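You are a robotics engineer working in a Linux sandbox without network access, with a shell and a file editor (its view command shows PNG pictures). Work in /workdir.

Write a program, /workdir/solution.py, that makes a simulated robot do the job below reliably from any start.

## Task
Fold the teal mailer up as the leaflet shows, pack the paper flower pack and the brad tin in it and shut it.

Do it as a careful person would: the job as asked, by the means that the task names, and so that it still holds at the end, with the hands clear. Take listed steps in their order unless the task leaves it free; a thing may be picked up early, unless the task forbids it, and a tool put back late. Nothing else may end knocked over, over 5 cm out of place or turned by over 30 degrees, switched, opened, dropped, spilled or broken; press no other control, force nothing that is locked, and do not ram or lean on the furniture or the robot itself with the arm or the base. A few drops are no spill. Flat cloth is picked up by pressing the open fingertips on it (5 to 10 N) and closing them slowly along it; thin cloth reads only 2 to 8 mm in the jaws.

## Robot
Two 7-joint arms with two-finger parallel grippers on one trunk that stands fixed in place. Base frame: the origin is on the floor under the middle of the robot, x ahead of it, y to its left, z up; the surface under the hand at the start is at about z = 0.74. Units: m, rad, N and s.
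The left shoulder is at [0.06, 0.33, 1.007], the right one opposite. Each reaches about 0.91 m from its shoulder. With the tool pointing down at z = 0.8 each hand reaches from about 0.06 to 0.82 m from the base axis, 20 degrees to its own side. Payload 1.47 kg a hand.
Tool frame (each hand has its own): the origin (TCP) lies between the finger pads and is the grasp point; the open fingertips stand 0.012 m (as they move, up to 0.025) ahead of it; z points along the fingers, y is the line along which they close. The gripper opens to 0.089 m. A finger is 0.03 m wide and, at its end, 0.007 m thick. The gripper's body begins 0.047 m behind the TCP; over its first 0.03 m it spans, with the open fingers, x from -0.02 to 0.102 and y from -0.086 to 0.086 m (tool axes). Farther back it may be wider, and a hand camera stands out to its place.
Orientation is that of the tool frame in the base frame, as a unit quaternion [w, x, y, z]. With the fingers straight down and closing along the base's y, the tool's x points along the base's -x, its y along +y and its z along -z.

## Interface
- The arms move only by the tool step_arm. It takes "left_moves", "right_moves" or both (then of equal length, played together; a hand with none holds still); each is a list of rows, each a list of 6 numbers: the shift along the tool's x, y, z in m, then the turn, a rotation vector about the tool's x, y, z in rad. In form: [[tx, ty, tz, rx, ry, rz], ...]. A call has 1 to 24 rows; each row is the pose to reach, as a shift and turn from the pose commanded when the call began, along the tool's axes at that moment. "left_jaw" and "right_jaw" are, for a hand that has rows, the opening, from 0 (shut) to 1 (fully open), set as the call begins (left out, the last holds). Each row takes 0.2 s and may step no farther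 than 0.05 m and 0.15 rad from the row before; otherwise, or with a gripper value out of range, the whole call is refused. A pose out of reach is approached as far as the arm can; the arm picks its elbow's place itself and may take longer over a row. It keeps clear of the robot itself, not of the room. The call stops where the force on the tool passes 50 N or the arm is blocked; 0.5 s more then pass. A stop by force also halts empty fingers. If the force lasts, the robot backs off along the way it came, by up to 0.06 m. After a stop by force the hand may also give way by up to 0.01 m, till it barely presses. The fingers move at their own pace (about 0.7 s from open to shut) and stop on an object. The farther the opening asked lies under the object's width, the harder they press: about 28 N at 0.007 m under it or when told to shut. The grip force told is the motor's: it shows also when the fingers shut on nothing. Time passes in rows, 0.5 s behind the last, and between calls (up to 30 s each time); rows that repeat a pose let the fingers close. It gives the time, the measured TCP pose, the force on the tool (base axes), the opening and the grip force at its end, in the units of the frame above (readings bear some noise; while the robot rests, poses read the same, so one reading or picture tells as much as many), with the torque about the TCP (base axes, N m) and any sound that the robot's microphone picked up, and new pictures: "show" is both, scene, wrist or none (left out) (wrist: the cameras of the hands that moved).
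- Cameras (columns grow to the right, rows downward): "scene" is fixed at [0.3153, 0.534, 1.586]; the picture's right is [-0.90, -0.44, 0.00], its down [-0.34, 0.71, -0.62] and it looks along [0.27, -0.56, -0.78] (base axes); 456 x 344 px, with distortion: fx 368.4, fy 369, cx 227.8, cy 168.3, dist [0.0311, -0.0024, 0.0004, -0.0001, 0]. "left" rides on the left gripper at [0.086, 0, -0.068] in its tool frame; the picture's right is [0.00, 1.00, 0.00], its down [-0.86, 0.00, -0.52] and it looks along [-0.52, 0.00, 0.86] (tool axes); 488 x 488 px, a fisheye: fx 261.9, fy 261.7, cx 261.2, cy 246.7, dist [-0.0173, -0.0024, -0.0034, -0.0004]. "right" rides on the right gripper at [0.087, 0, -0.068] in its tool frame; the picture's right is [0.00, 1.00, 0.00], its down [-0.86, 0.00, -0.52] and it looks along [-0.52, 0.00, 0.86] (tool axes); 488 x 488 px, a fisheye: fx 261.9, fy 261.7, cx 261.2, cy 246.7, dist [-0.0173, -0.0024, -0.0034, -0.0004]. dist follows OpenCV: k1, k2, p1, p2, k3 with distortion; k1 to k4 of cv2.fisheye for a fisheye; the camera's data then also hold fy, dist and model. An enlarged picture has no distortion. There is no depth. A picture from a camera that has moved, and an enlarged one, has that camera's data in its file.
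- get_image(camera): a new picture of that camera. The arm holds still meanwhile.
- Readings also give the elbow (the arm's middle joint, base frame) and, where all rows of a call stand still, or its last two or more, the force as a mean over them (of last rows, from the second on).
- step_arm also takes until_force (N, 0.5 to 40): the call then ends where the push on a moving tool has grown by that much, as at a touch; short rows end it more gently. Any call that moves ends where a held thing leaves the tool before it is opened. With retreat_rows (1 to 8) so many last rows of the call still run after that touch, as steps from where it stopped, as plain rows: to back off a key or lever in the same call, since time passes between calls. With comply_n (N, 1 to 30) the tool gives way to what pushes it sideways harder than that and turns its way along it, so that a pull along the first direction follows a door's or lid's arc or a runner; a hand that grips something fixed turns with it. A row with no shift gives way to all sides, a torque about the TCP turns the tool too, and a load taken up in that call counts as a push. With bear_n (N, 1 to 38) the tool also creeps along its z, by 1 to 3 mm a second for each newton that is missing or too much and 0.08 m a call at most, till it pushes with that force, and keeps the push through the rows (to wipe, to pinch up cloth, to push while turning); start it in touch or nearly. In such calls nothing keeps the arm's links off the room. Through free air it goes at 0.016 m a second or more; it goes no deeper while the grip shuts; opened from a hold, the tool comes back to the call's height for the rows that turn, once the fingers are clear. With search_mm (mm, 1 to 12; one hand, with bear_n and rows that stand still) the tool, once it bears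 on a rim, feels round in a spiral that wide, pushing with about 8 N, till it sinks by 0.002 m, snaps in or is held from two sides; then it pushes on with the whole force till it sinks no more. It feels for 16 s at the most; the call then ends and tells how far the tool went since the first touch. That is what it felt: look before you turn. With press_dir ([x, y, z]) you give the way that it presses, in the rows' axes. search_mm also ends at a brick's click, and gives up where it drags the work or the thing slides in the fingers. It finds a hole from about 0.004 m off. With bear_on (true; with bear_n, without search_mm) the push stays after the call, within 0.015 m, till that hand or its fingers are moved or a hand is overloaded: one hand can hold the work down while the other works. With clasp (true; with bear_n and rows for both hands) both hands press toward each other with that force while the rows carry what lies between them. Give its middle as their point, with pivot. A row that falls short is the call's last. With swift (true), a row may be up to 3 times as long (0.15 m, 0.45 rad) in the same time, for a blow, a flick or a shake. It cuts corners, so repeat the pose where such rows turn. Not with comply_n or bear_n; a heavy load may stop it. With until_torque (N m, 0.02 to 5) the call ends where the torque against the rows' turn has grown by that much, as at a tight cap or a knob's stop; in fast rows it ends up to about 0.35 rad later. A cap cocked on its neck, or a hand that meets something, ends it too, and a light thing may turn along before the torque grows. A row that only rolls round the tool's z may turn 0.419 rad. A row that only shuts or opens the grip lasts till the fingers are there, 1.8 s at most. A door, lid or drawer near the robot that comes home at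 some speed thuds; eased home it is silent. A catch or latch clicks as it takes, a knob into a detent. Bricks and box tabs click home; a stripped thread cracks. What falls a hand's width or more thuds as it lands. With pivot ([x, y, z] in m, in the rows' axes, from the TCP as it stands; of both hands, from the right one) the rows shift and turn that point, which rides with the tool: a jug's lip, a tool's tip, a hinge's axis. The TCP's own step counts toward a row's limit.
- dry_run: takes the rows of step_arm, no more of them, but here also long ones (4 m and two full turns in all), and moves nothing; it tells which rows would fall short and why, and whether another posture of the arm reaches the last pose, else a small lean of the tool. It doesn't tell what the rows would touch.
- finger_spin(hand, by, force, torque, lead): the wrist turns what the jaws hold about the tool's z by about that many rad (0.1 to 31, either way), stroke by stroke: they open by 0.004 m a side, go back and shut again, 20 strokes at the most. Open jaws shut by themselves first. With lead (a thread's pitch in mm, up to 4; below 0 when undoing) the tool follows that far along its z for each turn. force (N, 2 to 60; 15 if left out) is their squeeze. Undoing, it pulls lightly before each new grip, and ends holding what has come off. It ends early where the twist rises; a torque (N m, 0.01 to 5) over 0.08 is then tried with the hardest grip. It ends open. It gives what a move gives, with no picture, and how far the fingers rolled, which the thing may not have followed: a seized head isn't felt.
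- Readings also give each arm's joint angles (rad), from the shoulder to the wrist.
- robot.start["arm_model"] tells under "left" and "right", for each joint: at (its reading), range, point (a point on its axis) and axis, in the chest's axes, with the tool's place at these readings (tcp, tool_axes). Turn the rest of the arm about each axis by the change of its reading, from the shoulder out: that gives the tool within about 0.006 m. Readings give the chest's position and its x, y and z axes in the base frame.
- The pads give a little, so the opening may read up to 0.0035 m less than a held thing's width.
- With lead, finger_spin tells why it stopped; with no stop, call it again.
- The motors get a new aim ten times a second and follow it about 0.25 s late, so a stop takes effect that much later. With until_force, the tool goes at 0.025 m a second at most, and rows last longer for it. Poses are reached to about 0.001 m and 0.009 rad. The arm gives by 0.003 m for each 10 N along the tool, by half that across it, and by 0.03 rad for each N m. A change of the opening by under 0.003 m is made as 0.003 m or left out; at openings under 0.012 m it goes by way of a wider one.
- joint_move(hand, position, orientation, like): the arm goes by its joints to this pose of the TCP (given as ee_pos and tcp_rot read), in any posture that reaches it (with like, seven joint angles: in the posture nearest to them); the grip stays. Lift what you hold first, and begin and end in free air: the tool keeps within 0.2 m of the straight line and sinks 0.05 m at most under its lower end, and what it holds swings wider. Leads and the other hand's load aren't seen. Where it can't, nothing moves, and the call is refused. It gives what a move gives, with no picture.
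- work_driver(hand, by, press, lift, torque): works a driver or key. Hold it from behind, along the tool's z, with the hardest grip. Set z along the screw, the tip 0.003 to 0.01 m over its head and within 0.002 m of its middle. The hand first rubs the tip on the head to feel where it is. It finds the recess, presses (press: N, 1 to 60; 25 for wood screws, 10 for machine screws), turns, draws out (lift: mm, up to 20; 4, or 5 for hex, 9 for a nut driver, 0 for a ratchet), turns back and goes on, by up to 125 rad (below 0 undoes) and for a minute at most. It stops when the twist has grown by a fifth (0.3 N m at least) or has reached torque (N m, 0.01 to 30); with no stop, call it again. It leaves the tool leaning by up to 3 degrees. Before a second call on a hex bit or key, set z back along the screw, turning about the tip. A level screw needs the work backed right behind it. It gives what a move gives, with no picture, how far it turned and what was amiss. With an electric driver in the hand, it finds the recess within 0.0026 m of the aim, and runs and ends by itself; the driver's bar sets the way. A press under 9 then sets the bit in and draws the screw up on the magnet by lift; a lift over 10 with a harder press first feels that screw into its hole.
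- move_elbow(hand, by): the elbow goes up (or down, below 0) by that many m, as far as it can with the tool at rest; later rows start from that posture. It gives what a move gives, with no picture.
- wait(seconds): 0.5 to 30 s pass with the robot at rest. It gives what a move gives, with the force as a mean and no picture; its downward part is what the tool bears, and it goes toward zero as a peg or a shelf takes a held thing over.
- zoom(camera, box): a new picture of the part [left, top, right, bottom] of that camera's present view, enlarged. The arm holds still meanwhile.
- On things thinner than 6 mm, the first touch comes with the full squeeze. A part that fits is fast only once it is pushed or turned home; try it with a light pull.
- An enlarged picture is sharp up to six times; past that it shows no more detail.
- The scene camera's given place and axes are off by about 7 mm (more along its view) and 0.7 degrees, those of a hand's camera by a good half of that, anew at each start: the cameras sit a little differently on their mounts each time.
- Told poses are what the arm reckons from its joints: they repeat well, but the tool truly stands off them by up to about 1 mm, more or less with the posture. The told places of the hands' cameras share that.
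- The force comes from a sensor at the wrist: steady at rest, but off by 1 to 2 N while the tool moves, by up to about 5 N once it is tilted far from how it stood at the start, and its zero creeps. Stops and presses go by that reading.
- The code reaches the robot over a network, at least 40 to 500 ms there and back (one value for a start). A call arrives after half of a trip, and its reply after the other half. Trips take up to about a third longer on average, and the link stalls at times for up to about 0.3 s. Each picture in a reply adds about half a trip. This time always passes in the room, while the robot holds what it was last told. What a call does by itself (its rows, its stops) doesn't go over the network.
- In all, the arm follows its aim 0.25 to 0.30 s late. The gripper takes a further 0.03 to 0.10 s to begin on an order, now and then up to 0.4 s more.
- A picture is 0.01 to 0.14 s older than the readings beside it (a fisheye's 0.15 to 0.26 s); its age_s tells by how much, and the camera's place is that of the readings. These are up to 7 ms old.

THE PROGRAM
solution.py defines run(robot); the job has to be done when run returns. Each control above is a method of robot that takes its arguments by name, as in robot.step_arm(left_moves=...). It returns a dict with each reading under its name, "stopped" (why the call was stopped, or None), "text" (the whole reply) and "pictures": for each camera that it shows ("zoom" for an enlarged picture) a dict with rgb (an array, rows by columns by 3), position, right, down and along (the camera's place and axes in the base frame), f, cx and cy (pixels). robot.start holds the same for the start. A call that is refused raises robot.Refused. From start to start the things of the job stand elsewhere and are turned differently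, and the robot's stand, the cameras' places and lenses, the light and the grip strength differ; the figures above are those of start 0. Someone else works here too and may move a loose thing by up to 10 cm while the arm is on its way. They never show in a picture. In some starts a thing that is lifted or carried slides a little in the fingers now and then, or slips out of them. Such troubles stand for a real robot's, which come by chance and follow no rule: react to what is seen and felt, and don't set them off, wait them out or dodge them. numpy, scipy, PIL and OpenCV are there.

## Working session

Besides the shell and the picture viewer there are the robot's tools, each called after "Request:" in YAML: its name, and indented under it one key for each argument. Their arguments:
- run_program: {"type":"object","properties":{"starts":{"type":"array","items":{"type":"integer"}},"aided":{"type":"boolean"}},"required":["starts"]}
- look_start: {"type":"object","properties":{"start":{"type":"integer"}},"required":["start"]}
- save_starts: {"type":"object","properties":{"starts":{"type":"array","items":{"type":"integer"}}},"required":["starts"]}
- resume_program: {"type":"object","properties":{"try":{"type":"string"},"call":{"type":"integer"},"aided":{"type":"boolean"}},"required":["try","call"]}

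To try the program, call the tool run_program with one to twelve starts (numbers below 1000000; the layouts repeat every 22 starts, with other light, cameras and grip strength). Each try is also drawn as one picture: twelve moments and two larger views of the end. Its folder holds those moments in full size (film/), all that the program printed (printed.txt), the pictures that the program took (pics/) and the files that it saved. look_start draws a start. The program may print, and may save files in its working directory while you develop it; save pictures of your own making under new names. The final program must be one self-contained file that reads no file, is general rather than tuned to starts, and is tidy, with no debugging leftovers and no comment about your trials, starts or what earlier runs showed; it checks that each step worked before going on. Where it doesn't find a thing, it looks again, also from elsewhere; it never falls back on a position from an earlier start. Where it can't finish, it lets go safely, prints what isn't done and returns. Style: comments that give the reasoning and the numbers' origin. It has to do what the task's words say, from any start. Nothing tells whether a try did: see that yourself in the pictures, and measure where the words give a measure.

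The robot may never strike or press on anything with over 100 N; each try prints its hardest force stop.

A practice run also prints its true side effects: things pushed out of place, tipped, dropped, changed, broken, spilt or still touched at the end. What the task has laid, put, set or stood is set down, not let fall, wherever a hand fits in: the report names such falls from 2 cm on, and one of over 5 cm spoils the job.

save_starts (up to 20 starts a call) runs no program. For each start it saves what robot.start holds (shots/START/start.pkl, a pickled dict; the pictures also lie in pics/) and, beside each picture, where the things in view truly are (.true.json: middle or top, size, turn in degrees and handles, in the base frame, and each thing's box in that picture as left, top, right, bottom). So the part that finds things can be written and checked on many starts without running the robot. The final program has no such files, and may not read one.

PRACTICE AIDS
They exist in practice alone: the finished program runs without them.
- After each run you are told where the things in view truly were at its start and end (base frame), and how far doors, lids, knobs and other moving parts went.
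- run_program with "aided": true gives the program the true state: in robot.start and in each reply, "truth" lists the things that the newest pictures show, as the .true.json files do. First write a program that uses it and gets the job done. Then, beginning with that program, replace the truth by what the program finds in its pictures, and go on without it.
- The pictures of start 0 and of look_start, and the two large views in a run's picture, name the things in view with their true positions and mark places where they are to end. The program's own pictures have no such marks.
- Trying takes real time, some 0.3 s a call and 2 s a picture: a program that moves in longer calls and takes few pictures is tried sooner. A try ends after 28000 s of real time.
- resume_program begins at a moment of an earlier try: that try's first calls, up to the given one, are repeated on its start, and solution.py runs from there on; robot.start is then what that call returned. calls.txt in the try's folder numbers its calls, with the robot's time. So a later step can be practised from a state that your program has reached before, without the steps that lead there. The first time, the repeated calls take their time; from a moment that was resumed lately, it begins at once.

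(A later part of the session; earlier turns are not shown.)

```bash
cd /workdir && cat w/s3_vision.py w/s4_poses.py
```

```text
# ---------------------------------------------------------------------------------------------
# Vision
# ---------------------------------------------------------------------------------------------

TEAL = 0.15                 # (G - R) / (G + R): over 0.3 on the card, under 0.05 on all near it
OWN_HAND_ROW = 390          # below this row a wrist camera sees only its own hand


class View:
    """A wrist camera's picture.  `mount` (shift, rotation vector) corrects its told pose."""

    def __init__(self, hand, picture, mount):
        self.hand = hand
        self.told = rigid(np.c_[picture["right"], picture["down"], picture["along"]],
                          1000 * np.array(picture["position"]))
        self.focal = vec(picture["f"], picture["fy"])
        self.centre = vec(picture["cx"], picture["cy"])
        self.dist = np.array(picture["dist"])
        self.rgb = np.float32(picture["rgb"])
        smooth = cv2.GaussianBlur(self.rgb, (0, 0), 0.7)
        self.green = smooth[..., 1] - smooth[..., 0]
        self.teal = self.green / (smooth[..., 1] + smooth[..., 0] + 20)
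        self.remount(mount)

    def remount(self, mount):
        self.pose = moved(self.told, mount[:3], np.radians(mount[3:]))
        self.eye = self.pose[:3, 3]

    def project(self, points):
        """OpenCV's fisheye model."""
        local = (points - self.eye) @ self.pose[:3, :3]
        radius = np.hypot(local[..., 0], local[..., 1]) + 1e-9
        angle = np.minimum(np.arctan2(radius, local[..., 2]), 1.5)
        bent = angle * np.polyval(np.r_[self.dist[::-1], 1], angle ** 2)
        return local[..., :2] * (bent / radius)[..., None] * self.focal + self.centre

    def shows(self, pixels):
        """Inside the picture and the lens's circle (1.05 rad), and above the hand."""
        return ((pixels > 3).all(-1) & (pixels[..., 0] < self.rgb.shape[1] - 4)
                & (pixels[..., 1] < OWN_HAND_ROW)
                & (np.linalg.norm((pixels - self.centre) / self.focal, axis=-1) < 1.05))

    @staticmethod
    def sample(image, pixels):
        pixels = np.float32(pixels)
        return cv2.remap(image, pixels[..., 0], pixels[..., 1], cv2.INTER_LINEAR)

    def plan(self, image, xs, ys, z):
        """An image laid onto a level grid (rows are x, columns y), and which cells it shows."""
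        grid = np.stack(np.meshgrid(xs, ys, [z], indexing="ij"), -1)[:, :, 0]
        pixels = self.project(grid)
        return self.sample(image, pixels), self.shows(pixels)


def find_blank(views, z):
    """The flat blank's rough place, by matching its outline to a plan of what is teal."""
    cell, half = 4, 72
    xs, ys = np.arange(0, 1100, cell), np.arange(-700, 700, cell)
    evidence = np.zeros((len(xs), len(ys)), np.float32)
    for view in views:
        teal, shown = view.plan(view.teal, xs, ys, z)
        evidence += np.where(teal > TEAL, 1, -1) * shown / np.float32(len(views))
    best = (-1, None)
    for yaw in range(-180, 180, 4):
        blank = np.zeros((2 * half + 1, 2 * half + 1), np.uint8)
        for panel in PANELS:
            corners = apply(turn(Z, yaw), panel.border)[:, 1::-1] / cell + half
            cv2.fillPoly(blank, [np.int32(np.round(corners))], 1)
        scores = cv2.matchTemplate(evidence, np.float32(blank), cv2.TM_CCORR) / blank.sum()
        row, column = np.unravel_index(scores.argmax(), scores.shape)
        if scores[row, column] > best[0]:
            best = (scores[row, column], flat_shape(xs[row + half], ys[column + half], z, yaw))
    return best[1] if best[0] > 0.4 else None


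def find_table_edge(views, shape):
    """The x of the table's near edge, which runs along y: the strongest line in front of the
    blank's middle.  The median along the line disregards what overhangs it."""
    xs, ys = np.arange(270, shape["x"], 1.0), np.arange(-260, 260, 4.0)
    steps = []
    for view in views:
        rgb, shown = view.plan(view.rgb, xs, ys, shape["z"])
        change = np.linalg.norm(np.log(rgb[6:] + 10) - np.log(rgb[:-6] + 10), axis=2)
        steps.append(change * (shown[6:] & shown[:-6]))
    strength = cv2.GaussianBlur(np.median(np.mean(steps, 0), axis=1), (1, 7), 0).ravel()
    return xs[strength.argmax() + 3] if strength.max() > 0.05 else None


def cover(view, shape):
    """Which pixels, at half size, the mailer would cover."""
    mask = np.zeros((view.teal.shape[0] // 2, view.teal.shape[1] // 2), np.uint8)
    poses = panel_poses(shape)
    borders = [apply(poses[panel.name], panel.border) for panel in PANELS]
    pixels = np.int32(view.project(np.vstack(borders)) * 8 - 4)
    for polygon in np.split(pixels, np.cumsum([len(border) for border in borders])[:-1]):
        cv2.fillPoly(mask, [polygon], 1, shift=4)
    return mask > 0


def rough_fit(views, shape, joints):
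    """Try the place and each of these joints over its range, one at a time, for the shape that
    covers most teal and least else.  What the outline doesn't show stays as expected."""
    evidence = []
    for view in views:
        teal = cv2.resize(view.teal, None, fx=0.5, fy=0.5, interpolation=cv2.INTER_AREA)
        pixels = 2.0 * np.indices(teal.shape)[::-1].transpose(1, 2, 0)
        evidence.append(np.where(teal > TEAL, 1, -1) * view.shows(pixels))
    expected, shape = shape, dict(shape)

    def score(trial):
        surprise = sum(abs(trial[name] - expected[name]) for name in joints)
        return sum(e[cover(view, trial)].sum() for view, e in zip(views, evidence)) - surprise

    for reach, spacing in ((120, 12), (36, 6), (12, 3), (4, 2)):
        for name in PLACE + tuple(joints):
            offsets = np.arange(-reach, reach + 1, spacing) * (0.4 if name == "yaw" else 1)
            values = [value for value in shape[name] + offsets
                      if name in PLACE or -15 <= value <= 150]
            shape[name] = max(values, key=lambda value: score({**shape, name: value}))
    return shape


def outline_points(shape):
    poses = panel_poses(shape)
    return np.vstack([apply(poses[panel.name], panel.points) for panel in PANELS])


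def depth_of_card(poses, eye, points):
    """Along the rays through these points: the nearest card, as a share of the way there."""
    nearest = np.full(len(points), np.inf)
    for panel in PANELS:
        back = np.linalg.inv(poses[panel.name])
        start, rays = apply(back, eye), (points - eye) @ back[:3, :3].T
        share = (CARD / 2 - start[2]) / np.where(np.abs(rays[:, 2]) < 1e-6, 1e-6, rays[:, 2])
        hit = (share > 0) & panel.covers(start + share[:, None] * rays)
        nearest = np.where(hit, np.minimum(nearest, share), nearest)
    return nearest


def match_edges(view, shape, reach):
    """Look for the model's edges within `reach` pixels.  Against the room an edge is a step from
    teal to not teal; against more card a cut edge shows as a brown line.  Returns the outline
    points that were found, their normals in the picture and their places along these normals,
    and how many points ought to show."""
    poses = panel_poses(shape)
    points = outline_points(shape)
    tangents = np.vstack([panel.tangents @ poses[panel.name][:3, :3].T for panel in PANELS])
    faces = np.vstack([np.tile(poses[panel.name][:3, 2], (len(panel.cut), 1)) for panel in PANELS])
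    cut = np.concatenate([panel.cut for panel in PANELS])
    outward = np.cross(tangents, faces)
    rays = unit(points - view.eye)
    across = unit(np.cross(tangents, rays))
    across *= np.where((across * outward).sum(1) < 0, -1, 1)[:, None]

    pixels = view.project(points)
    along = unit(view.project(points + tangents) - pixels)
    normals = along[:, ::-1] * (1, -1)
    scale = ((view.project(points + across) - pixels) * normals).sum(1)
    normals *= np.sign(scale)[:, None]
    # The teal face nearest the camera ends off the card's middle plane, and folds bulge out.
    near_face = -np.sign((faces * rays).sum(1)) * (faces * across).sum(1)
    step_offset = np.abs(scale) * CARD / 2 * np.where(cut, near_face, np.abs(near_face))

    clear = (view.shows(pixels) & (np.abs((tangents * rays).sum(1)) < 0.9)
             & (depth_of_card(poses, view.eye, points + outward) > 0.98))
    free = np.all([np.isinf(depth_of_card(poses, view.eye, points + k * across))
                   for k in (2.5, 5)], 0)
    backed_by_card = np.isfinite(depth_of_card(poses, view.eye, points - 4 * across))
    step = clear & free & backed_by_card
    line = clear & ~free & backed_by_card & cut & ((outward * rays).sum(1) < -0.45)

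    offsets = np.arange(-reach - 3, reach + 3.1, 0.5)
    probes = pixels[:, None] + offsets[:, None] * normals[:, None]
    green, teal = view.sample(view.green, probes), view.sample(view.teal, probes) > TEAL

    def at(profile, pixel):
        first = int(2 * pixel) + 6
        return profile[:, first:first + 4 * reach + 1]

    drop = (at(green, -1) - at(green, 1)) * (at(teal, -2.5) & ~at(teal, 2.5))
    dip = np.minimum(at(green, -2.5), at(green, 2.5)) - at(green, 0)
    dip *= at(teal, -3) & at(teal, 3)
    response = np.where(step[:, None], drop, dip * (dip > 0.6 * at(green, 0)))
    best = (response * np.exp(-(at(offsets[None], 0) / reach) ** 2)).argmax(1)
    index = np.arange(len(points))
    window = np.abs(np.arange(response.shape[1]) - best[:, None]) <= 3
    peak = (response * window).max(1)
    weights = np.maximum(response - peak[:, None] / 2, 0) * window
    found = (step | line) & (peak > 8)
    where = (weights * at(offsets[None], 0)).sum(1) / (weights.sum(1) + 1e-9)
    places = (pixels * normals).sum(1) + where - step * step_offset
    return index[found], normals[found], places[found], step


def fine_fit(views, shape, joints, mounts=None):
    """Gauss-Newton fit of the place and these joints to the edges in the pictures; with `mounts`
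    also of the cameras' mounts, which are changed in place.  Returns the shape and the share of
    its outline that the pictures bear out."""
    names = PLACE + tuple(joints)
    hands = sorted(mounts or ())
    # How far each unknown may be off; a mount is off most along the camera's view.
    spread = np.r_[[10.0] * len(names), [3, 3, 7, 0.4, 0.4, 0.4] * len(hands)]
    prior = np.r_[[shape[name] for name in names], np.zeros(6 * len(hands))]
    values = np.concatenate([prior[:len(names)]] + [mounts[hand] for hand in hands])

    def adopt(values):
        for k, hand in enumerate(hands):
            mounts[hand] = values[len(names) + 6 * k:][:6]
        for view in views if hands else ():
            view.remount(mounts[view.hand])
        return {**shape, **dict(zip(names, values))}

    def misfit(values, matches):
        points = outline_points(adopt(values))
        return np.concatenate([(view.project(points[index]) * normals).sum(1) - places
                               for view, (index, normals, places, _) in zip(views, matches)])

    for reach in (10, 8, 6, 4, 3, 3):
        matches = [match_edges(view, adopt(values), reach) for view in views]
        errors = misfit(values, matches)
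        slopes = np.array([(misfit(values + 0.01 * nudge, matches) - errors) / 0.01
                           for nudge in np.eye(len(values))]).T
        change = np.zeros(len(values))
        for tolerance in (0.5 * reach, 0.3 * reach, 0.2 * reach):
            weights = 1 / (1 + ((errors + slopes @ change) / tolerance) ** 2) ** 2
            change = -np.linalg.solve(slopes.T * weights @ slopes + np.diag(spread ** -2),
                                      slopes.T * weights @ errors + (values - prior) / spread ** 2)
        values = values + change
    on_outline = np.concatenate([step[index] for index, _, _, step in matches])
    confirmed = (on_outline & (np.abs(misfit(values, matches)) < 1.5)).sum()
    return adopt(values), confirmed / max(1, sum(match[3].sum() for match in matches))


class Thing:
    """One of the things to pack.  `tint` tells from colours, divided by the table's, how much
    they are its own (0 to 1); `label` is the share of its top's width that has another colour;
    `slot` is where along the mailer it is to lie."""

    HEIGHT = 18
    DRAWING, PATCH = 111, 161       # cells of 1 mm across a drawing and the patch it is sought in

    def __init__(self, name, length, width, tint, label, slot):
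        self.name, self.length, self.width = name, length, width
        self.tint, self.label, self.slot = tint, label, slot
        self.oblong = length > width
        self.place = None           # x, y and the heading of its length

    def find(self, views, z, edge):
        """Its place, by matching a drawing of it to plans at half its height."""
        xs, ys, level = np.arange(edge, 830.0), np.arange(-600, 600.0), z + self.HEIGHT / 2
        best = (0.55, None)
        for view in views:
            for evidence, enough, label, doubt in self.clues(*view.plan(view.rgb, xs, ys, level)):
                for patch, centre in self.patches(evidence, enough):
                    spot = vec(xs[0], ys[0]) + centre
                    for heading in range(-90, 90, 2) if self.oblong else (0,):
                        drawing = self.drawing(view.eye - (*spot, level), heading, label)
                        scores = cv2.matchTemplate(patch, drawing, cv2.TM_CCOEFF_NORMED)
                        _, score, _, cell = cv2.minMaxLoc(scores)
                        if score - doubt > best[0]:
                            place = spot + cell[::-1] - (self.PATCH - self.DRAWING) / 2
                            best = (score - doubt, vec(*place, heading))
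        return best[1]

    def clues(self, rgb, shown):
        """Its own colour, also where glare leaves just a trace of it; and whatever isn't teal,
        which sets it off inside the mailer but holds for the other thing too."""
        rgb = cv2.GaussianBlur(rgb, (0, 0), 1)
        warm = shown & (rgb[..., 0] > 0.9 * rgb[..., 1]) & (rgb[..., 0] > 30)
        if warm.any():
            tint = self.tint(*(rgb / np.median(rgb[warm], axis=0) + 0.08).transpose(2, 0, 1))
            yield tint * shown, 0.6, self.label, 0
            yield tint * shown, 0.2, self.label, 0.05
            yield 1.0 * warm, 1, 0, 0.25

    def patches(self, evidence, enough):
        """Each blot of about its size by itself, with the row and column of its middle.  Grain
        makes faint blots too, but none with a core of full colour."""
        faint = np.clip(evidence / enough, 0, 1)
        disc = cv2.getStructuringElement(cv2.MORPH_ELLIPSE, (17, 17))
        count, blots, boxes, centres = cv2.connectedComponentsWithStats(np.uint8(faint > 0.4))
        for blot in range(1, count):
            if (0.6 * self.width < boxes[blot, 2:4].max() < 1.7 * self.length
                    and (evidence[blots == blot] > 0.6).sum() > 60):
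                alone = np.float32(faint * cv2.dilate(np.uint8(blots == blot), disc))
                patch = cv2.getRectSubPix(alone, (self.PATCH,) * 2, tuple(centres[blot]))
                yield cv2.morphologyEx(patch, cv2.MORPH_CLOSE, disc), centres[blot][::-1]

    def drawing(self, eye, heading, label):
        """How it shows in the plan, seen from `eye` (counted from its middle)."""
        if self.oblong:
            rim = vec((1, 1, 0), (1, -1, 0), (-1, -1, 0), (-1, 1, 0))
        else:
            rim = vec(*[(cos(angle), sin(angle), 0) for angle in range(0, 360, 15)])
        rim = apply(turn(Z, heading), rim * (self.length / 2, self.width / 2, 0))
        top, bottom = rim + self.HEIGHT / 2 * Z, rim - self.HEIGHT / 2 * Z
        image = np.zeros((self.DRAWING,) * 2, np.float32)
        layers = [(np.vstack([top, bottom]), 1), (top * (label, label, 1), 0)]
        for points, value in layers[:2 if label else 1]:
            seen = eye + (points - eye) * (eye[2] / (eye[2] - points[:, 2:]))
            cells = np.int32(16 * (seen[:, 1::-1] + self.DRAWING // 2))
            cv2.fillConvexPoly(image, cv2.convexHull(cells), value, shift=4)
        return cv2.GaussianBlur(image, (0, 0), 1)


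def pink(red, green, blue):
    return np.minimum((red + blue) / (2 * green) - 1.03, red / green - 0.96) / 0.1


def gold(red, green, blue):
    return (np.minimum(red, green) / blue - 1.1) / 0.3


# ---------------------------------------------------------------------------------------------
# Tool poses, in the mailer's frame unless said otherwise
#
# Shut fingers are stiff and make a tip of 30 x 13.  Open ones yield at about 3 N on their backs,
# so anything firmer than that is done with shut fingers or between the pads.
# ---------------------------------------------------------------------------------------------

TIP = 25                    # shut fingertips ahead of the TCP
FINGER_WIDTH, FINGER_THICKNESS = 30, 6.5


def tip_offset(gap):
    """The fingers swing on 55 mm links, so their tips draw back as they open."""
    return vec(0, 0, np.sqrt(55 ** 2 - (gap / 2 - 8.5) ** 2) - 54.4)


def facing(back, camera):
    """Tool axes with the hand toward `back` of the tips and its camera on the side `camera`."""
    z = -unit(vec(*back))
    x = unit(camera - z * (z @ camera))
    return np.c_[x, np.cross(z, x), z]


def tilted(hand, outward, camera, toward_robot=0):
    """Tool axes that lean to the hand's own side, that lean swung round toward the robot."""
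    return facing((-sin(outward) * sin(toward_robot), SIDE[hand] * sin(outward) * cos(toward_robot),
                   cos(outward)), camera)


def tool(point, axes, offset=(0, 0, 0)):
    """The pose that puts the tip, or the place `offset` from it in tool axes, on a point."""
    return rigid(axes, point - axes @ (TIP * Z + offset))


def backed(pose, distance):
    return pose @ shift(z=-distance)


def survey_pose(hand, x, y):
    """Base frame: as the hand starts, but tilted so that its camera sees the table's edge too."""
    return rigid(facing((sin(15), 0, cos(15)), -X), (x, SIDE[hand] * y, 1050))


def viewpoint(hand, x=510, y=200, z=930):
    """Base frame: sees the mailer from the side, where every wall's lean shows."""
    return tool(vec(x, SIDE[hand] * y, z), tilted(hand, 62, Z))


def corner_pose(hand, end, clearance, z):
    """Shut tip in the corner between a side strip and the back (end 1) or front (-1) ear."""
    return tool(vec(end * (STRIP_U + FINGER_WIDTH / 2 + clearance),
                    SIDE[hand] * (EAR_V + FINGER_THICKNESS + clearance), z), facing(Z, X))


PINCH_HEIGHT = 35           # of the fingertips on the front wall, from its hinge


def wall_grip(hand, fold, slant, v, camera, pitch=0):
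    """Pinch on the front wall.  The hand stands in the wall's plane, `slant` to the side;
    `pitch` raises the floor about the back hinge."""
    along = vec(-cos(pitch + fold), 0, sin(pitch + fold))
    outward = SIDE[hand] * Y
    hinge = vec(FLOOR_U - 2 * FLOOR_U * cos(pitch), 0, CARD / 2 + 2 * FLOOR_U * sin(pitch))
    return tool(hinge + v * outward + PINCH_HEIGHT * along,
                facing(cos(slant) * along + sin(slant) * outward,
                       camera * (sin(slant) * along - cos(slant) * outward)))


# In line with the wall, to get a finger under it; from the side, to swing the floor over the
# lid; from above, to hold the mailer with room for the other hand.
FORK = {"slant": 0, "v": 55, "camera": 1}
SWING = {"slant": 65, "v": 65, "camera": 1}
VISE = {"slant": 20, "v": 45, "camera": -1}


def scoop(hand, fold, gap):
    """Open jaws at a slope of 45, the lower pad under the front wall's edge.  The pads grip too
    well for the edge to slide on them, so one point of the pad follows the edge's arc."""
    slope = wall_grip(hand, 45, **FORK)[:3, :3]
    edge = vec(-FLOOR_U - WALL * cos(fold), SIDE[hand] * FORK["v"], CARD / 2 + WALL * sin(fold))
    lower = -np.sign(slope[2, 1])
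    return tool(edge, slope, tip_offset(gap) + (0, lower * (gap - CARD) / 2, PINCH_HEIGHT - WALL))


def ear_pose(hand, u, v, z=30, toward_robot=0):
    """The shut tip's upper corner, low enough to pass under the leaning back wall."""
    return tool(vec(u, SIDE[hand] * v, z), tilted(hand, 55, Z, toward_robot), (13, 0, -3))


def ear_push(hand, end, fold):
    """The tip behind the back (end 1) or front (-1) ear, 38 from its hinge.  The back wall
    gives way outward by up to 19 late in the fold; the tip follows it, clear of the wing."""
    hinge_u, swing = FLOOR_U, 0
    if end > 0:
        hinge_u += 1.5 + 19 * np.clip((fold - 100) / 80, 0, 1)
        swing = 25 * np.clip((fold - 70) / 70, 0, 1)
    return ear_pose(hand, end * (hinge_u - 38 * sin(fold) + 6 * cos(fold)),
                    WALL_V + 38 * cos(fold) + 6 * sin(fold), toward_robot=swing)


def wedge_pose(hand, lean, radius=58.3, rock=0):
    """The shut tip's rear corner on the back ear's chamfer, the back wall leaning out by `lean`.
    The chamfer lies about 59 from the wall's hinge, 56 degrees above the floor, and nearly square
    to that radius: so the tip presses on it and rolls the wall upright by friction."""
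    tilt = 10.5 - lean + rock
    point = vec(FLOOR_U - radius * cos(55.8 + lean), SIDE[hand] * 82,
                CARD / 2 + radius * sin(55.8 + lean))
    return tool(point, facing((-sin(tilt), SIDE[hand] * sin(8), cos(tilt)), -X), (-16, 0, 0.6))


def side_grip(hand, z=14):
    """Pinch on both ears of a side at once, or on its finished wall; it leans off the lid."""
    return tool(vec(0, SIDE[hand] * WALL_V, z), facing((-sin(11), 0, cos(11)), -X))


ROLL_GAP = 36               # the jaws' opening while they roll a side strip over the ears


def roll_pose(hand, v, z, tilt, gap, pad):
    """Tip of the inner (pad 1) or outer (-1) pad, or of both (0), at a place in the side's cross
    section.  At u = -16 the hand clears the wing."""
    v, z = vec(v, z) + pad * gap / 2 * vec(cos(tilt), -sin(tilt))
    return tool(vec(-16, SIDE[hand] * v, z), tilted(hand, tilt, -X), tip_offset(gap))


def strip_push(hand, outer, inner, reach, tilt, lift=0):
    """The inner finger's back under the inner wall, `reach` from its hinge.  `outer` is the outer
    wall's slope, `inner` the fold from there on and `lift` the slope of the floor."""
    def toward(angle):
        return vec(cos(angle), sin(angle))

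    point = (vec(-FLOOR_V, CARD / 2) + 2 * FLOOR_V * toward(lift) + WALL * toward(outer)
             + TOP * toward(outer + inner / 2) + reach * toward(outer + inner)
             + 5 * toward(outer + inner - 90) + 3.5 * toward(-tilt))
    return roll_pose(hand, *point, tilt, ROLL_GAP, 1)


def thing_grip(x, y, heading, z, gap):
    """Grip across a flat thing that stands at height z, the tips 4 off the ground.  At heading 0
    the hand leans toward the robot and has its camera on that side, both clear of the lid."""
    along = vec(cos(heading), sin(heading), 0)
    return tool(vec(x, y, z + 7), facing(cos(10) * Z - sin(10) * along, -along), tip_offset(gap))


class Lid:
    """Poses on the lid; its `lean` counts from upright (0) to shut (90)."""

    BRACE_GAP = 67

    def __init__(self, shape):
        wall = shape["back wall"]
        self.hinge = vec(FLOOR_U + WALL * cos(wall), 0, CARD / 2 + WALL * sin(wall))
        self.lean = wall + shape["lid"] - 90

    @staticmethod
    def axes(lean):
        """Along the lid, and out of its inner face."""
        return vec(-sin(lean), 0, cos(lean)), vec(-cos(lean), 0, -sin(lean))

    def wing_grip(self, hand, fold, lean):
        """Near the wing's root, so that the fingers stay above the side wall as the wing enters."""
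        along, inward = self.axes(lean)
        outward = SIDE[hand] * Y
        wing = cos(fold) * outward + sin(fold) * inward
        return tool(self.hinge + 70 * along + LID_V * outward + 22 * wing,
                    facing(cos(25) * along + sin(25) * wing, sin(25) * along - cos(25) * wing))

    def flap_grip(self, hand, fold):
        along, inward = self.axes(self.lean)
        outward = SIDE[hand] * Y
        flap = cos(fold) * along + sin(fold) * inward
        return tool(self.hinge + LID * along + 50 * outward + 28 * flap,
                    facing(cos(65) * flap + sin(65) * outward, cos(65) * outward - sin(65) * flap))

    def brace(self, hand, lean):
        """Open jaws from the side, astride the back hinge: one fingertip stands behind the back
        wall and the other on the lid.  Both are loaded edgewise, where they are stiff."""
        along, inward = self.axes(lean)
        behind = self.hinge + (CARD / 2 + 1, 0, -10)
        upon = self.hinge + 61 * along - CARD / 2 * inward
        normal = unit(np.cross(Y, upon - behind))
        return tool((behind + upon) / 2,
                    facing(cos(55) * normal + sin(55) * SIDE[hand] * Y, normal),
                    tip_offset(self.BRACE_GAP) - FINGER_WIDTH / 2 * X)

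    def press(self, hand, lean):
        """The upright shut tip near the lid's front edge, its side on the robot's side first."""
        along, inward = self.axes(lean)
        axes = facing(Z, SIDE[hand] * Y)
        edge = -np.sign(axes[0, 1]) * 5 * np.clip((90 - lean) / 15, 0, 1)
        return tool(self.hinge + 85 * along - CARD / 2 * inward, axes, (0, edge, 0))

    def flap_push(self, hand, lean, fold, reach, clearance=0):
        """The shut tip on the flap's outer face, leaning away from the hand on the lid."""
        along, inward = self.axes(lean)
        flap = cos(fold) * along + sin(fold) * inward
        outside = sin(fold) * along - cos(fold) * inward
        point = self.hinge + LID * along + reach * flap + (CARD / 2 + 5 + clearance) * outside
        return tool(point, facing((-sin(40), 0, cos(40)), -SIDE[hand] * Y), (0, 0, -4))
```

```bash
cd /workdir && sed -n 1,380p w/s5_task.py
```

```text
# ---------------------------------------------------------------------------------------------
# The job
# ---------------------------------------------------------------------------------------------

TRIES = 4
TABLE_Z = 740               # as the task gives it
HAND_SWEEP = 155            # about an upright tool, hand and camera reach 140
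BESIDE = 300                # from the mailer's middle: a hand can turn there, clear of the wing
DROP = 18                   # farther from the middle, the finger links would meet a side wall
WALLS = ("front wall", "back wall")
LID_PARTS = ("lid", "flap", "left wing", "right wing")


def ears(hand):
    return f"{hand} front ear", f"{hand} back ear"


def strip(hand):
    return f"{hand} outer wall", f"{hand} wall top", f"{hand} inner wall"


class Job:
    def __init__(self, robot):
        self.arms = Arms(robot)
        self.mounts = {hand: np.zeros(6) for hand in HANDS}
        self.shape = None
        self.edge = None
        self.wall_trim = 0      # by how much the wedge has turned out to overshoot
        self.finished = []
        # Side by side, each clear of the wings (|v| 74) and of the fingers that set the next down.
        self.things = [Thing("paper flower pack", 75, 46, pink, 0, 44),
                       Thing("brad tin", 49, 49, gold, 0.86, -DROP)]

    def steps(self):
        """In order: what is to be done, how, the joints that it moves and what shows it done."""
        def within(least, most, *joints):
            return lambda: all(least < self.shape[joint] < most for joint in joints)

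        # Till a side is locked, the lid's weight can tip the mailer over onto its back.
        loose = ("pitch",) + WALLS
        yield "front wall up", self.raise_front_wall, WALLS[:1], within(45, 110, "front wall")
        yield "back wall up", self.raise_back_wall, loose, within(50, 110, "back wall")
        for hand in HANDS:
            yield (f"{hand} ears in", lambda: self.fold_ears(hand), loose + ears(hand),
                   within(84, 125, *ears(hand)))
        for hand in HANDS[::-1]:
            yield (f"{hand} side wall locked", lambda: self.fold_side(hand), loose + strip(hand),
                   within(78, 102, *WALLS, strip(hand)[0]))
        for thing in self.things:
            yield f"{thing.name} packed", lambda: self.pack(thing), (), lambda: self.packed(thing)
        yield "flap creased", self.crease_flap, LID_PARTS, within(35, 110, "flap")
        # Outside the front wall, the flap would spring back to about 60.
        yield ("flap tucked in", self.tuck_flap, LID_PARTS,
               lambda: self.shape["lid"] > 58 and self.shape["flap"] > 90)
        yield "lid shut", self.shut_lid, LID_PARTS, within(82, 105, "lid", "flap")

    def run(self):
        self.survey()
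        for name, action, joints, done in self.steps():
            for _ in range(TRIES):
                try:
                    action()
                except Miss as miss:
                    print(f"{name}: {miss}")
                    self.let_go()
                self.look(joints)
                if done():
                    self.finished.append(name)
                    break
            else:
                raise Failure(f"{TRIES} tries at '{name}' didn't work")

    def give_up(self, reason):
        self.let_go()
        try:
            self.arms.park(HANDS)
        except Miss as miss:
            print(f"parking: {miss}")
        left = [name for name, *_ in self.steps() if name not in self.finished]
        print(f"Stopped, because {reason}.  Not done: {', '.join(left)}.")

    # -- Moves in the mailer's frame --------------------------------------------------------

    def move(self, paths, **options):
        frame = frame_of(self.shape)
        self.arms.move({hand: [frame @ pose for pose in path] for hand, path in paths.items()},
                       **options)

    def travel(self, goals, posture, jaws):
        frame = frame_of(self.shape)
        self.arms.travel({hand: frame @ pose for hand, pose in goals.items()}, posture, jaws)

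    def pinch(self, hand, pose, posture, jaws=30, standoff=60, thickness=CARD):
        """Slide open fingers over card, ready to stop if they meet its edge, and shut them."""
        self.travel({hand: backed(pose, standoff)}, posture, jaws)
        self.move({hand: [pose]}, until_force=8)
        self.arms.set_jaws({hand: 0})
        self.check_gap(hand, thickness)

    def check_gap(self, hand, width, tolerance=1.7):
        if abs(self.arms.gap(hand) - width) > tolerance:
            raise Miss(f"the {hand} jaws hold {self.arms.gap(hand):.1f} mm instead of {width}")
        self.arms.holding.add(hand)

    def unpinch(self, hand, standoff=70):
        self.arms.set_jaws({hand: max(24, self.arms.gap(hand) + 14)}, dwell=1)
        self.arms.move({hand: [backed(self.arms.aim[hand], standoff)]}, step=20)

    def pin(self, hand, point, axes, posture, force):
        """Hold flat card down with the shut tip, till the hand is next moved."""
        self.travel({hand: tool(point + 40 * Z, axes)}, posture, 0)
        self.move({hand: [tool(point + 12 * Z, axes)]}, step=8)
        self.arms.touch(hand, frame_of(self.shape) @ tool(point - 6 * Z, axes))
        self.arms.move({hand: [self.arms.aim[hand]]}, dwell=4, bear_n=force, bear_on=True,
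                       press_dir=(-self.arms.aim[hand][2, :3]).tolist())
        self.arms.resync(hand)

    def unpin(self, hand, way_out):
        self.lift_off(hand, 32)
        self.move({hand: way_out})

    def lift_off(self, hand, height=40):
        self.arms.move({hand: [shift(z=height) @ self.arms.aim[hand]]}, step=15)
        self.arms.resync(hand)

    def let_go(self):
        """Set down what is carried, open each hand and draw it back along its fingers.  A hand
        that holds the mailer goes last, so that the other one can't drag it."""
        for hand in sorted(HANDS, key=lambda hand: hand in self.arms.holding):
            if self.arms.tcp(hand)[2, 3] < CROSSING + 60:
                try:
                    if hand in self.arms.holding and self.arms.gap(hand) > 42:
                        self.arms.touch(hand, shift(z=-100) @ self.arms.aim[hand])
                    self.unpinch(hand)
                except Miss as miss:
                    print(f"letting go: {miss}")

    # -- Looking ------------------------------------------------------------------------------

    def views(self, hands=HANDS):
        return [View(hand, self.arms.robot.get_image(camera=hand)["pictures"][hand],
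                     self.mounts[hand]) for hand in hands]

    def views_from(self, goals, posture):
        """A picture bears its camera's place, so it also serves if the hand has stopped short."""
        try:
            self.arms.travel(goals, posture, WIDE_OPEN)
        except Miss as miss:
            print(f"on the way to look: {miss}")
        return self.views(goals)

    def survey(self):
        """Find the blank and the table's edge.  The blank's known outline, seen from two
        directions, also shows how each camera sits on its mount."""
        for x, y in ((530, 180), (600, 200), (480, 140)):
            top = self.views_from({hand: survey_pose(hand, x, y) for hand in HANDS}, "down")
            self.shape = find_blank(top, TABLE_Z)
            if self.shape is None:
                continue
            sides = self.views_from({hand: viewpoint(hand) for hand in HANDS}, "side")
            self.mounts = {hand: np.zeros(6) for hand in HANDS}
            self.shape, match = fine_fit(top + sides, self.shape, (), self.mounts)
            self.edge = find_table_edge(top, self.shape)
            if match > 0.6 and self.edge is not None:
                for thing in self.things:
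                    thing.place = thing.find(top, TABLE_Z, self.edge)
                return
        raise Failure("the flat mailer is nowhere to be seen")

    def look(self, joints):
        """With both hands free: the mailer's place and these of its joints.  Where they don't
        explain the pictures, all joints are fitted, and then the hands look from elsewhere."""
        places = [(510, 200, 930), (540, 260, 1010), (480, 160, 1060)]
        if abs(self.shape["y"]) > 100 and self.shape["back wall"] > 30:
            del places[0]       # the upright lid is too near it
        fits = []
        for place in places:
            views = self.views_from({hand: viewpoint(hand, *place) for hand in HANDS}, "side")
            for free in (joints, JOINTS):
                shape, match = fine_fit(views, rough_fit(views, self.shape, free), free)
                if match > 0.8:         # a true fit explains 0.85 of the outline or more
                    self.shape = shape
                    return
                fits.append((match, shape))
        match, self.shape = max(fits, key=lambda fit: fit[0])
        if match < 0.6:
            raise Failure("the mailer can't be made out any more")

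    def back_wall_error(self, joints=WALLS):
        """The strip's back edge passes between the wing and the ear's corner only while the back
        wall stands within about 2.5 degrees of 88.  Hands at work see too little of the mailer
        to tell its place better than the grip on it does, so only that angle is taken."""
        views = self.views()
        rough = rough_fit(views, self.shape, joints)
        shape, _ = fine_fit(views, {**self.shape, **{name: rough[name] for name in joints}}, joints)
        return shape["back wall"] - 88

    # -- Where the work is done -------------------------------------------------------------

    def station(self, name):
        """Square to the robot on its middle line: with the front wall over the table's edge, near
        enough to reach across the lid, or far enough out for the hands to pass the trunk."""
        x = {"edge": self.edge + FLOOR_U + 16,
             "swing": 450,
             "fold": max(495, self.edge + 75)}[name]
        return {"x": x, "y": 0.0, "yaw": 0.0}

    def way_to(self, place):
        """Shapes along the straight way from where the mailer is."""
        return [{**self.shape, **{name: (1 - k) * self.shape[name] + k * place[name]
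                                  for name in PLACE}} for k in np.linspace(0, 1, 9)]

    def is_at(self, place, limits=(6, 20, 4)):
        return all(abs(self.shape[name] - place[name]) < most for name, most in zip(PLACE, limits))

    # -- The things ---------------------------------------------------------------------------

    def hand_for(self, thing):
        return "left" if thing.place[1] > self.shape["y"] else "right"

    def crowds(self, thing, shape):
        """Whether a hand that takes the thing could strike what stands up of the mailer."""
        points = outline_points(shape)
        points = points[points[:, 2] > TABLE_Z + 30, :2]
        return (np.linalg.norm(points - thing.place[:2], axis=1) < HAND_SWEEP).any()

    def spot_for(self, thing, shapes):
        """The nearest place where a thing is in reach and clear of the blank in all these shapes,
        of the wings, and of the hands, which roll the sides up to 50 beyond the mailer's middle."""
        hand = self.hand_for(thing)
        side = SIDE[hand]
        spots = np.array([thing.place[:2]] + [(x, side * y) for x in range(600, 700, 10)
                                               for y in range(BESIDE + 10, 500, 10)])
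        margin = thing.length / 2 + 20
        clear = spots[:, 0] > self.station("fold")["x"] + 50 + margin
        clear &= side * spots[:, 1] > BESIDE
        clear &= np.linalg.norm(spots - SHOULDER[hand], axis=1) < 640
        for shape in shapes:
            clear &= distance_to_blank(shape, spots) > margin
        if not clear.any():
            raise Failure(f"there is no room to set the {thing.name} aside")
        return min(spots[clear], key=lambda spot: np.linalg.norm(spot - thing.place[:2]))

    def search(self, thing):
        """Look down on the table from one place after another."""
        for x, y in ((600, 330), (600, -330), (520, 450), (520, -450), (460, 170), (460, -170)):
            hand = "left" if y > 0 else "right"
            views = self.views_from({hand: rigid(facing(Z, X), (x, y, 1040))}, "far")
            thing.place = thing.find(views, TABLE_Z, self.edge)
            self.arms.park([hand])
            if thing.place is not None:
                return
        raise Failure(f"the {thing.name} is nowhere to be seen")

    def pick(self, thing):
        """Hover over a thing till a picture finds it where the hand is, then take it."""
        hand = self.hand_for(thing)
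        # Of the two ways round, the one that keeps the wrist's last joint off its limit.
        heading = SIDE[hand] * 60
        if thing.oblong:
            heading = SIDE[hand] * 120 + wrap(thing.place[2] - SIDE[hand] * 120, 180)
        place = vec(*thing.place[:2], heading)
        self.arms.travel({hand: thing_grip(*place, TABLE_Z + 110, thing.width)}, "down", WIDE_OPEN)
        for picture in range(TRIES):
            thing.place = thing.find(self.views([hand]), TABLE_Z, self.edge)
            if thing.place is None or self.crowds(thing, self.shape):
                raise Miss(f"the {thing.name} isn't where it was")
            change = thing.place - place
            change[2] = wrap(change[2], 180) * thing.oblong
            place += change
            self.arms.move({hand: [thing_grip(*place, TABLE_Z + 45, thing.width)]}, dwell=1)
            if picture > 0 and np.abs(change).max() < 3:
                break
        self.arms.move({hand: [thing_grip(*place, TABLE_Z, thing.width)]}, until_force=5,
                       jaws={hand: thing.width + 26})
        self.arms.set_jaws({hand: thing.width - 8})
        self.check_gap(hand, thing.width, 3.5)
        thing.place = place
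        return hand

    def carry_thing(self, hand, thing, place, lift):
        """Up to `lift` over the table, and across to a place."""
        self.arms.move({hand: [thing_grip(*between, TABLE_Z + lift, thing.width)
                               for between in np.linspace(thing.place, place, 6)]}, step=20)
        self.check_gap(hand, thing.width, 3.5)
        thing.place = place

    def set_down(self, hand, thing, z):
        """By touch, since the thing may have slid down in the fingers."""
        try:
            self.arms.move({hand: [thing_grip(*thing.place, z + 4, thing.width)]}, until_force=3)
            self.arms.touch(hand, thing_grip(*thing.place, z - 4, thing.width))
        except Miss:
            if self.arms.tcp(hand)[2, 3] > z + TIP + 20:
                raise
        self.arms.set_jaws({hand: thing.width + 5})

    def set_aside(self, thing, shapes):
        """Move a thing out of the way, if it is in it."""
        if thing.place is None:
            self.search(thing)
        if np.array_equal(self.spot_for(thing, shapes), thing.place[:2]):
            return
        hand = self.pick(thing)
        self.carry_thing(hand, thing, vec(*self.spot_for(thing, shapes), SIDE[hand] * 60), 9)
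        self.set_down(hand, thing, TABLE_Z)
        self.lift_off(hand)

    def make_room(self, thing):
        """One hand draws the mailer away while the other takes a thing from its side."""
        hand = self.hand_for(thing)
        holder = OTHER[hand]
        place = self.station("fold")
        while self.crowds(thing, {**self.shape, **place, "y": place["y"] + 15 * SIDE[hand]}):
            place["y"] -= 10 * SIDE[hand]
        self.grip_front_wall(holder, VISE, "vise")
        self.carry(holder, VISE, place)
        self.set_aside(thing, ())
        self.arms.park([hand])
        self.bring_back(holder)

    def in_tray(self, u, v, heading=0):
        return vec(*apply(frame_of(self.shape), (u, v, 0))[:2], self.shape["yaw"] + heading)

    def place_in_tray(self, thing):
        """A thing's u and v, or None if it is not known to be in the mailer."""
        if thing.place is not None:
            u, v, _ = apply(np.linalg.inv(frame_of(self.shape)), (*thing.place[:2], 0))
            if abs(u) < FLOOR_U and abs(v) < FLOOR_V:
                return u, v
        return None

    def pack(self, thing):
        if thing.place is None:
            self.search(thing)
        inside = self.place_in_tray(thing) is not None
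        if not inside and self.crowds(thing, self.shape):
            self.make_room(thing)
        hand = self.hand_for(thing)
        if inside:
            self.travel({hand: thing_grip(2, 0, 0, WALL + 20, 0)}, "down", 0)
        else:
            self.recentre()
            self.put_in(self.pick(thing), thing)
        if not self.in_slot(thing):
            self.push_to_slot(hand, thing)

    def put_in(self, hand, thing):
        """The thing stays low as long as it can, where a slip does no harm, and goes round the
        wing."""
        side = SIDE[hand]
        beside = self.in_tray(0, side * BESIDE, side * 20)
        self.carry_thing(hand, thing, beside, 9)
        self.carry_thing(hand, thing, self.in_tray(2, side * 150, side * 10), 9)
        self.carry_thing(hand, thing, self.in_tray(2, min(thing.slot, DROP)), WALL + 12)
        try:
            self.set_down(hand, thing, TABLE_Z + CARD)
        except Miss:
            # It has met a wall, from where it would fall.
            self.carry_thing(hand, thing, beside, WALL + 12)
            self.set_down(hand, thing, TABLE_Z)
            raise
        self.lift_off(hand, WALL + 15)

    def push_to_slot(self, hand, thing):
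        """Shut fingers push the first thing on to the left, to make room for the second."""
        u, v = self.place_in_tray(thing)

        def behind(centre, z):
            """At the height of the thing's top, each of the shut fingers is 13 thick."""
            return thing_grip(u, centre - thing.width / 2 - 13, 0, z, 0)

        self.move({hand: [behind(v - 7, WALL + 20)]}, jaws={hand: 0}, dwell=2)
        self.move({hand: [behind(v - 7, CARD), behind(thing.slot, CARD)]}, until_force=6)
        self.move({hand: [behind(thing.slot - 4, z) for z in (CARD, WALL + 20)]}, step=20)

    def in_slot(self, thing):
        """In the mailer and, if it is to be pushed aside there, far enough."""
```

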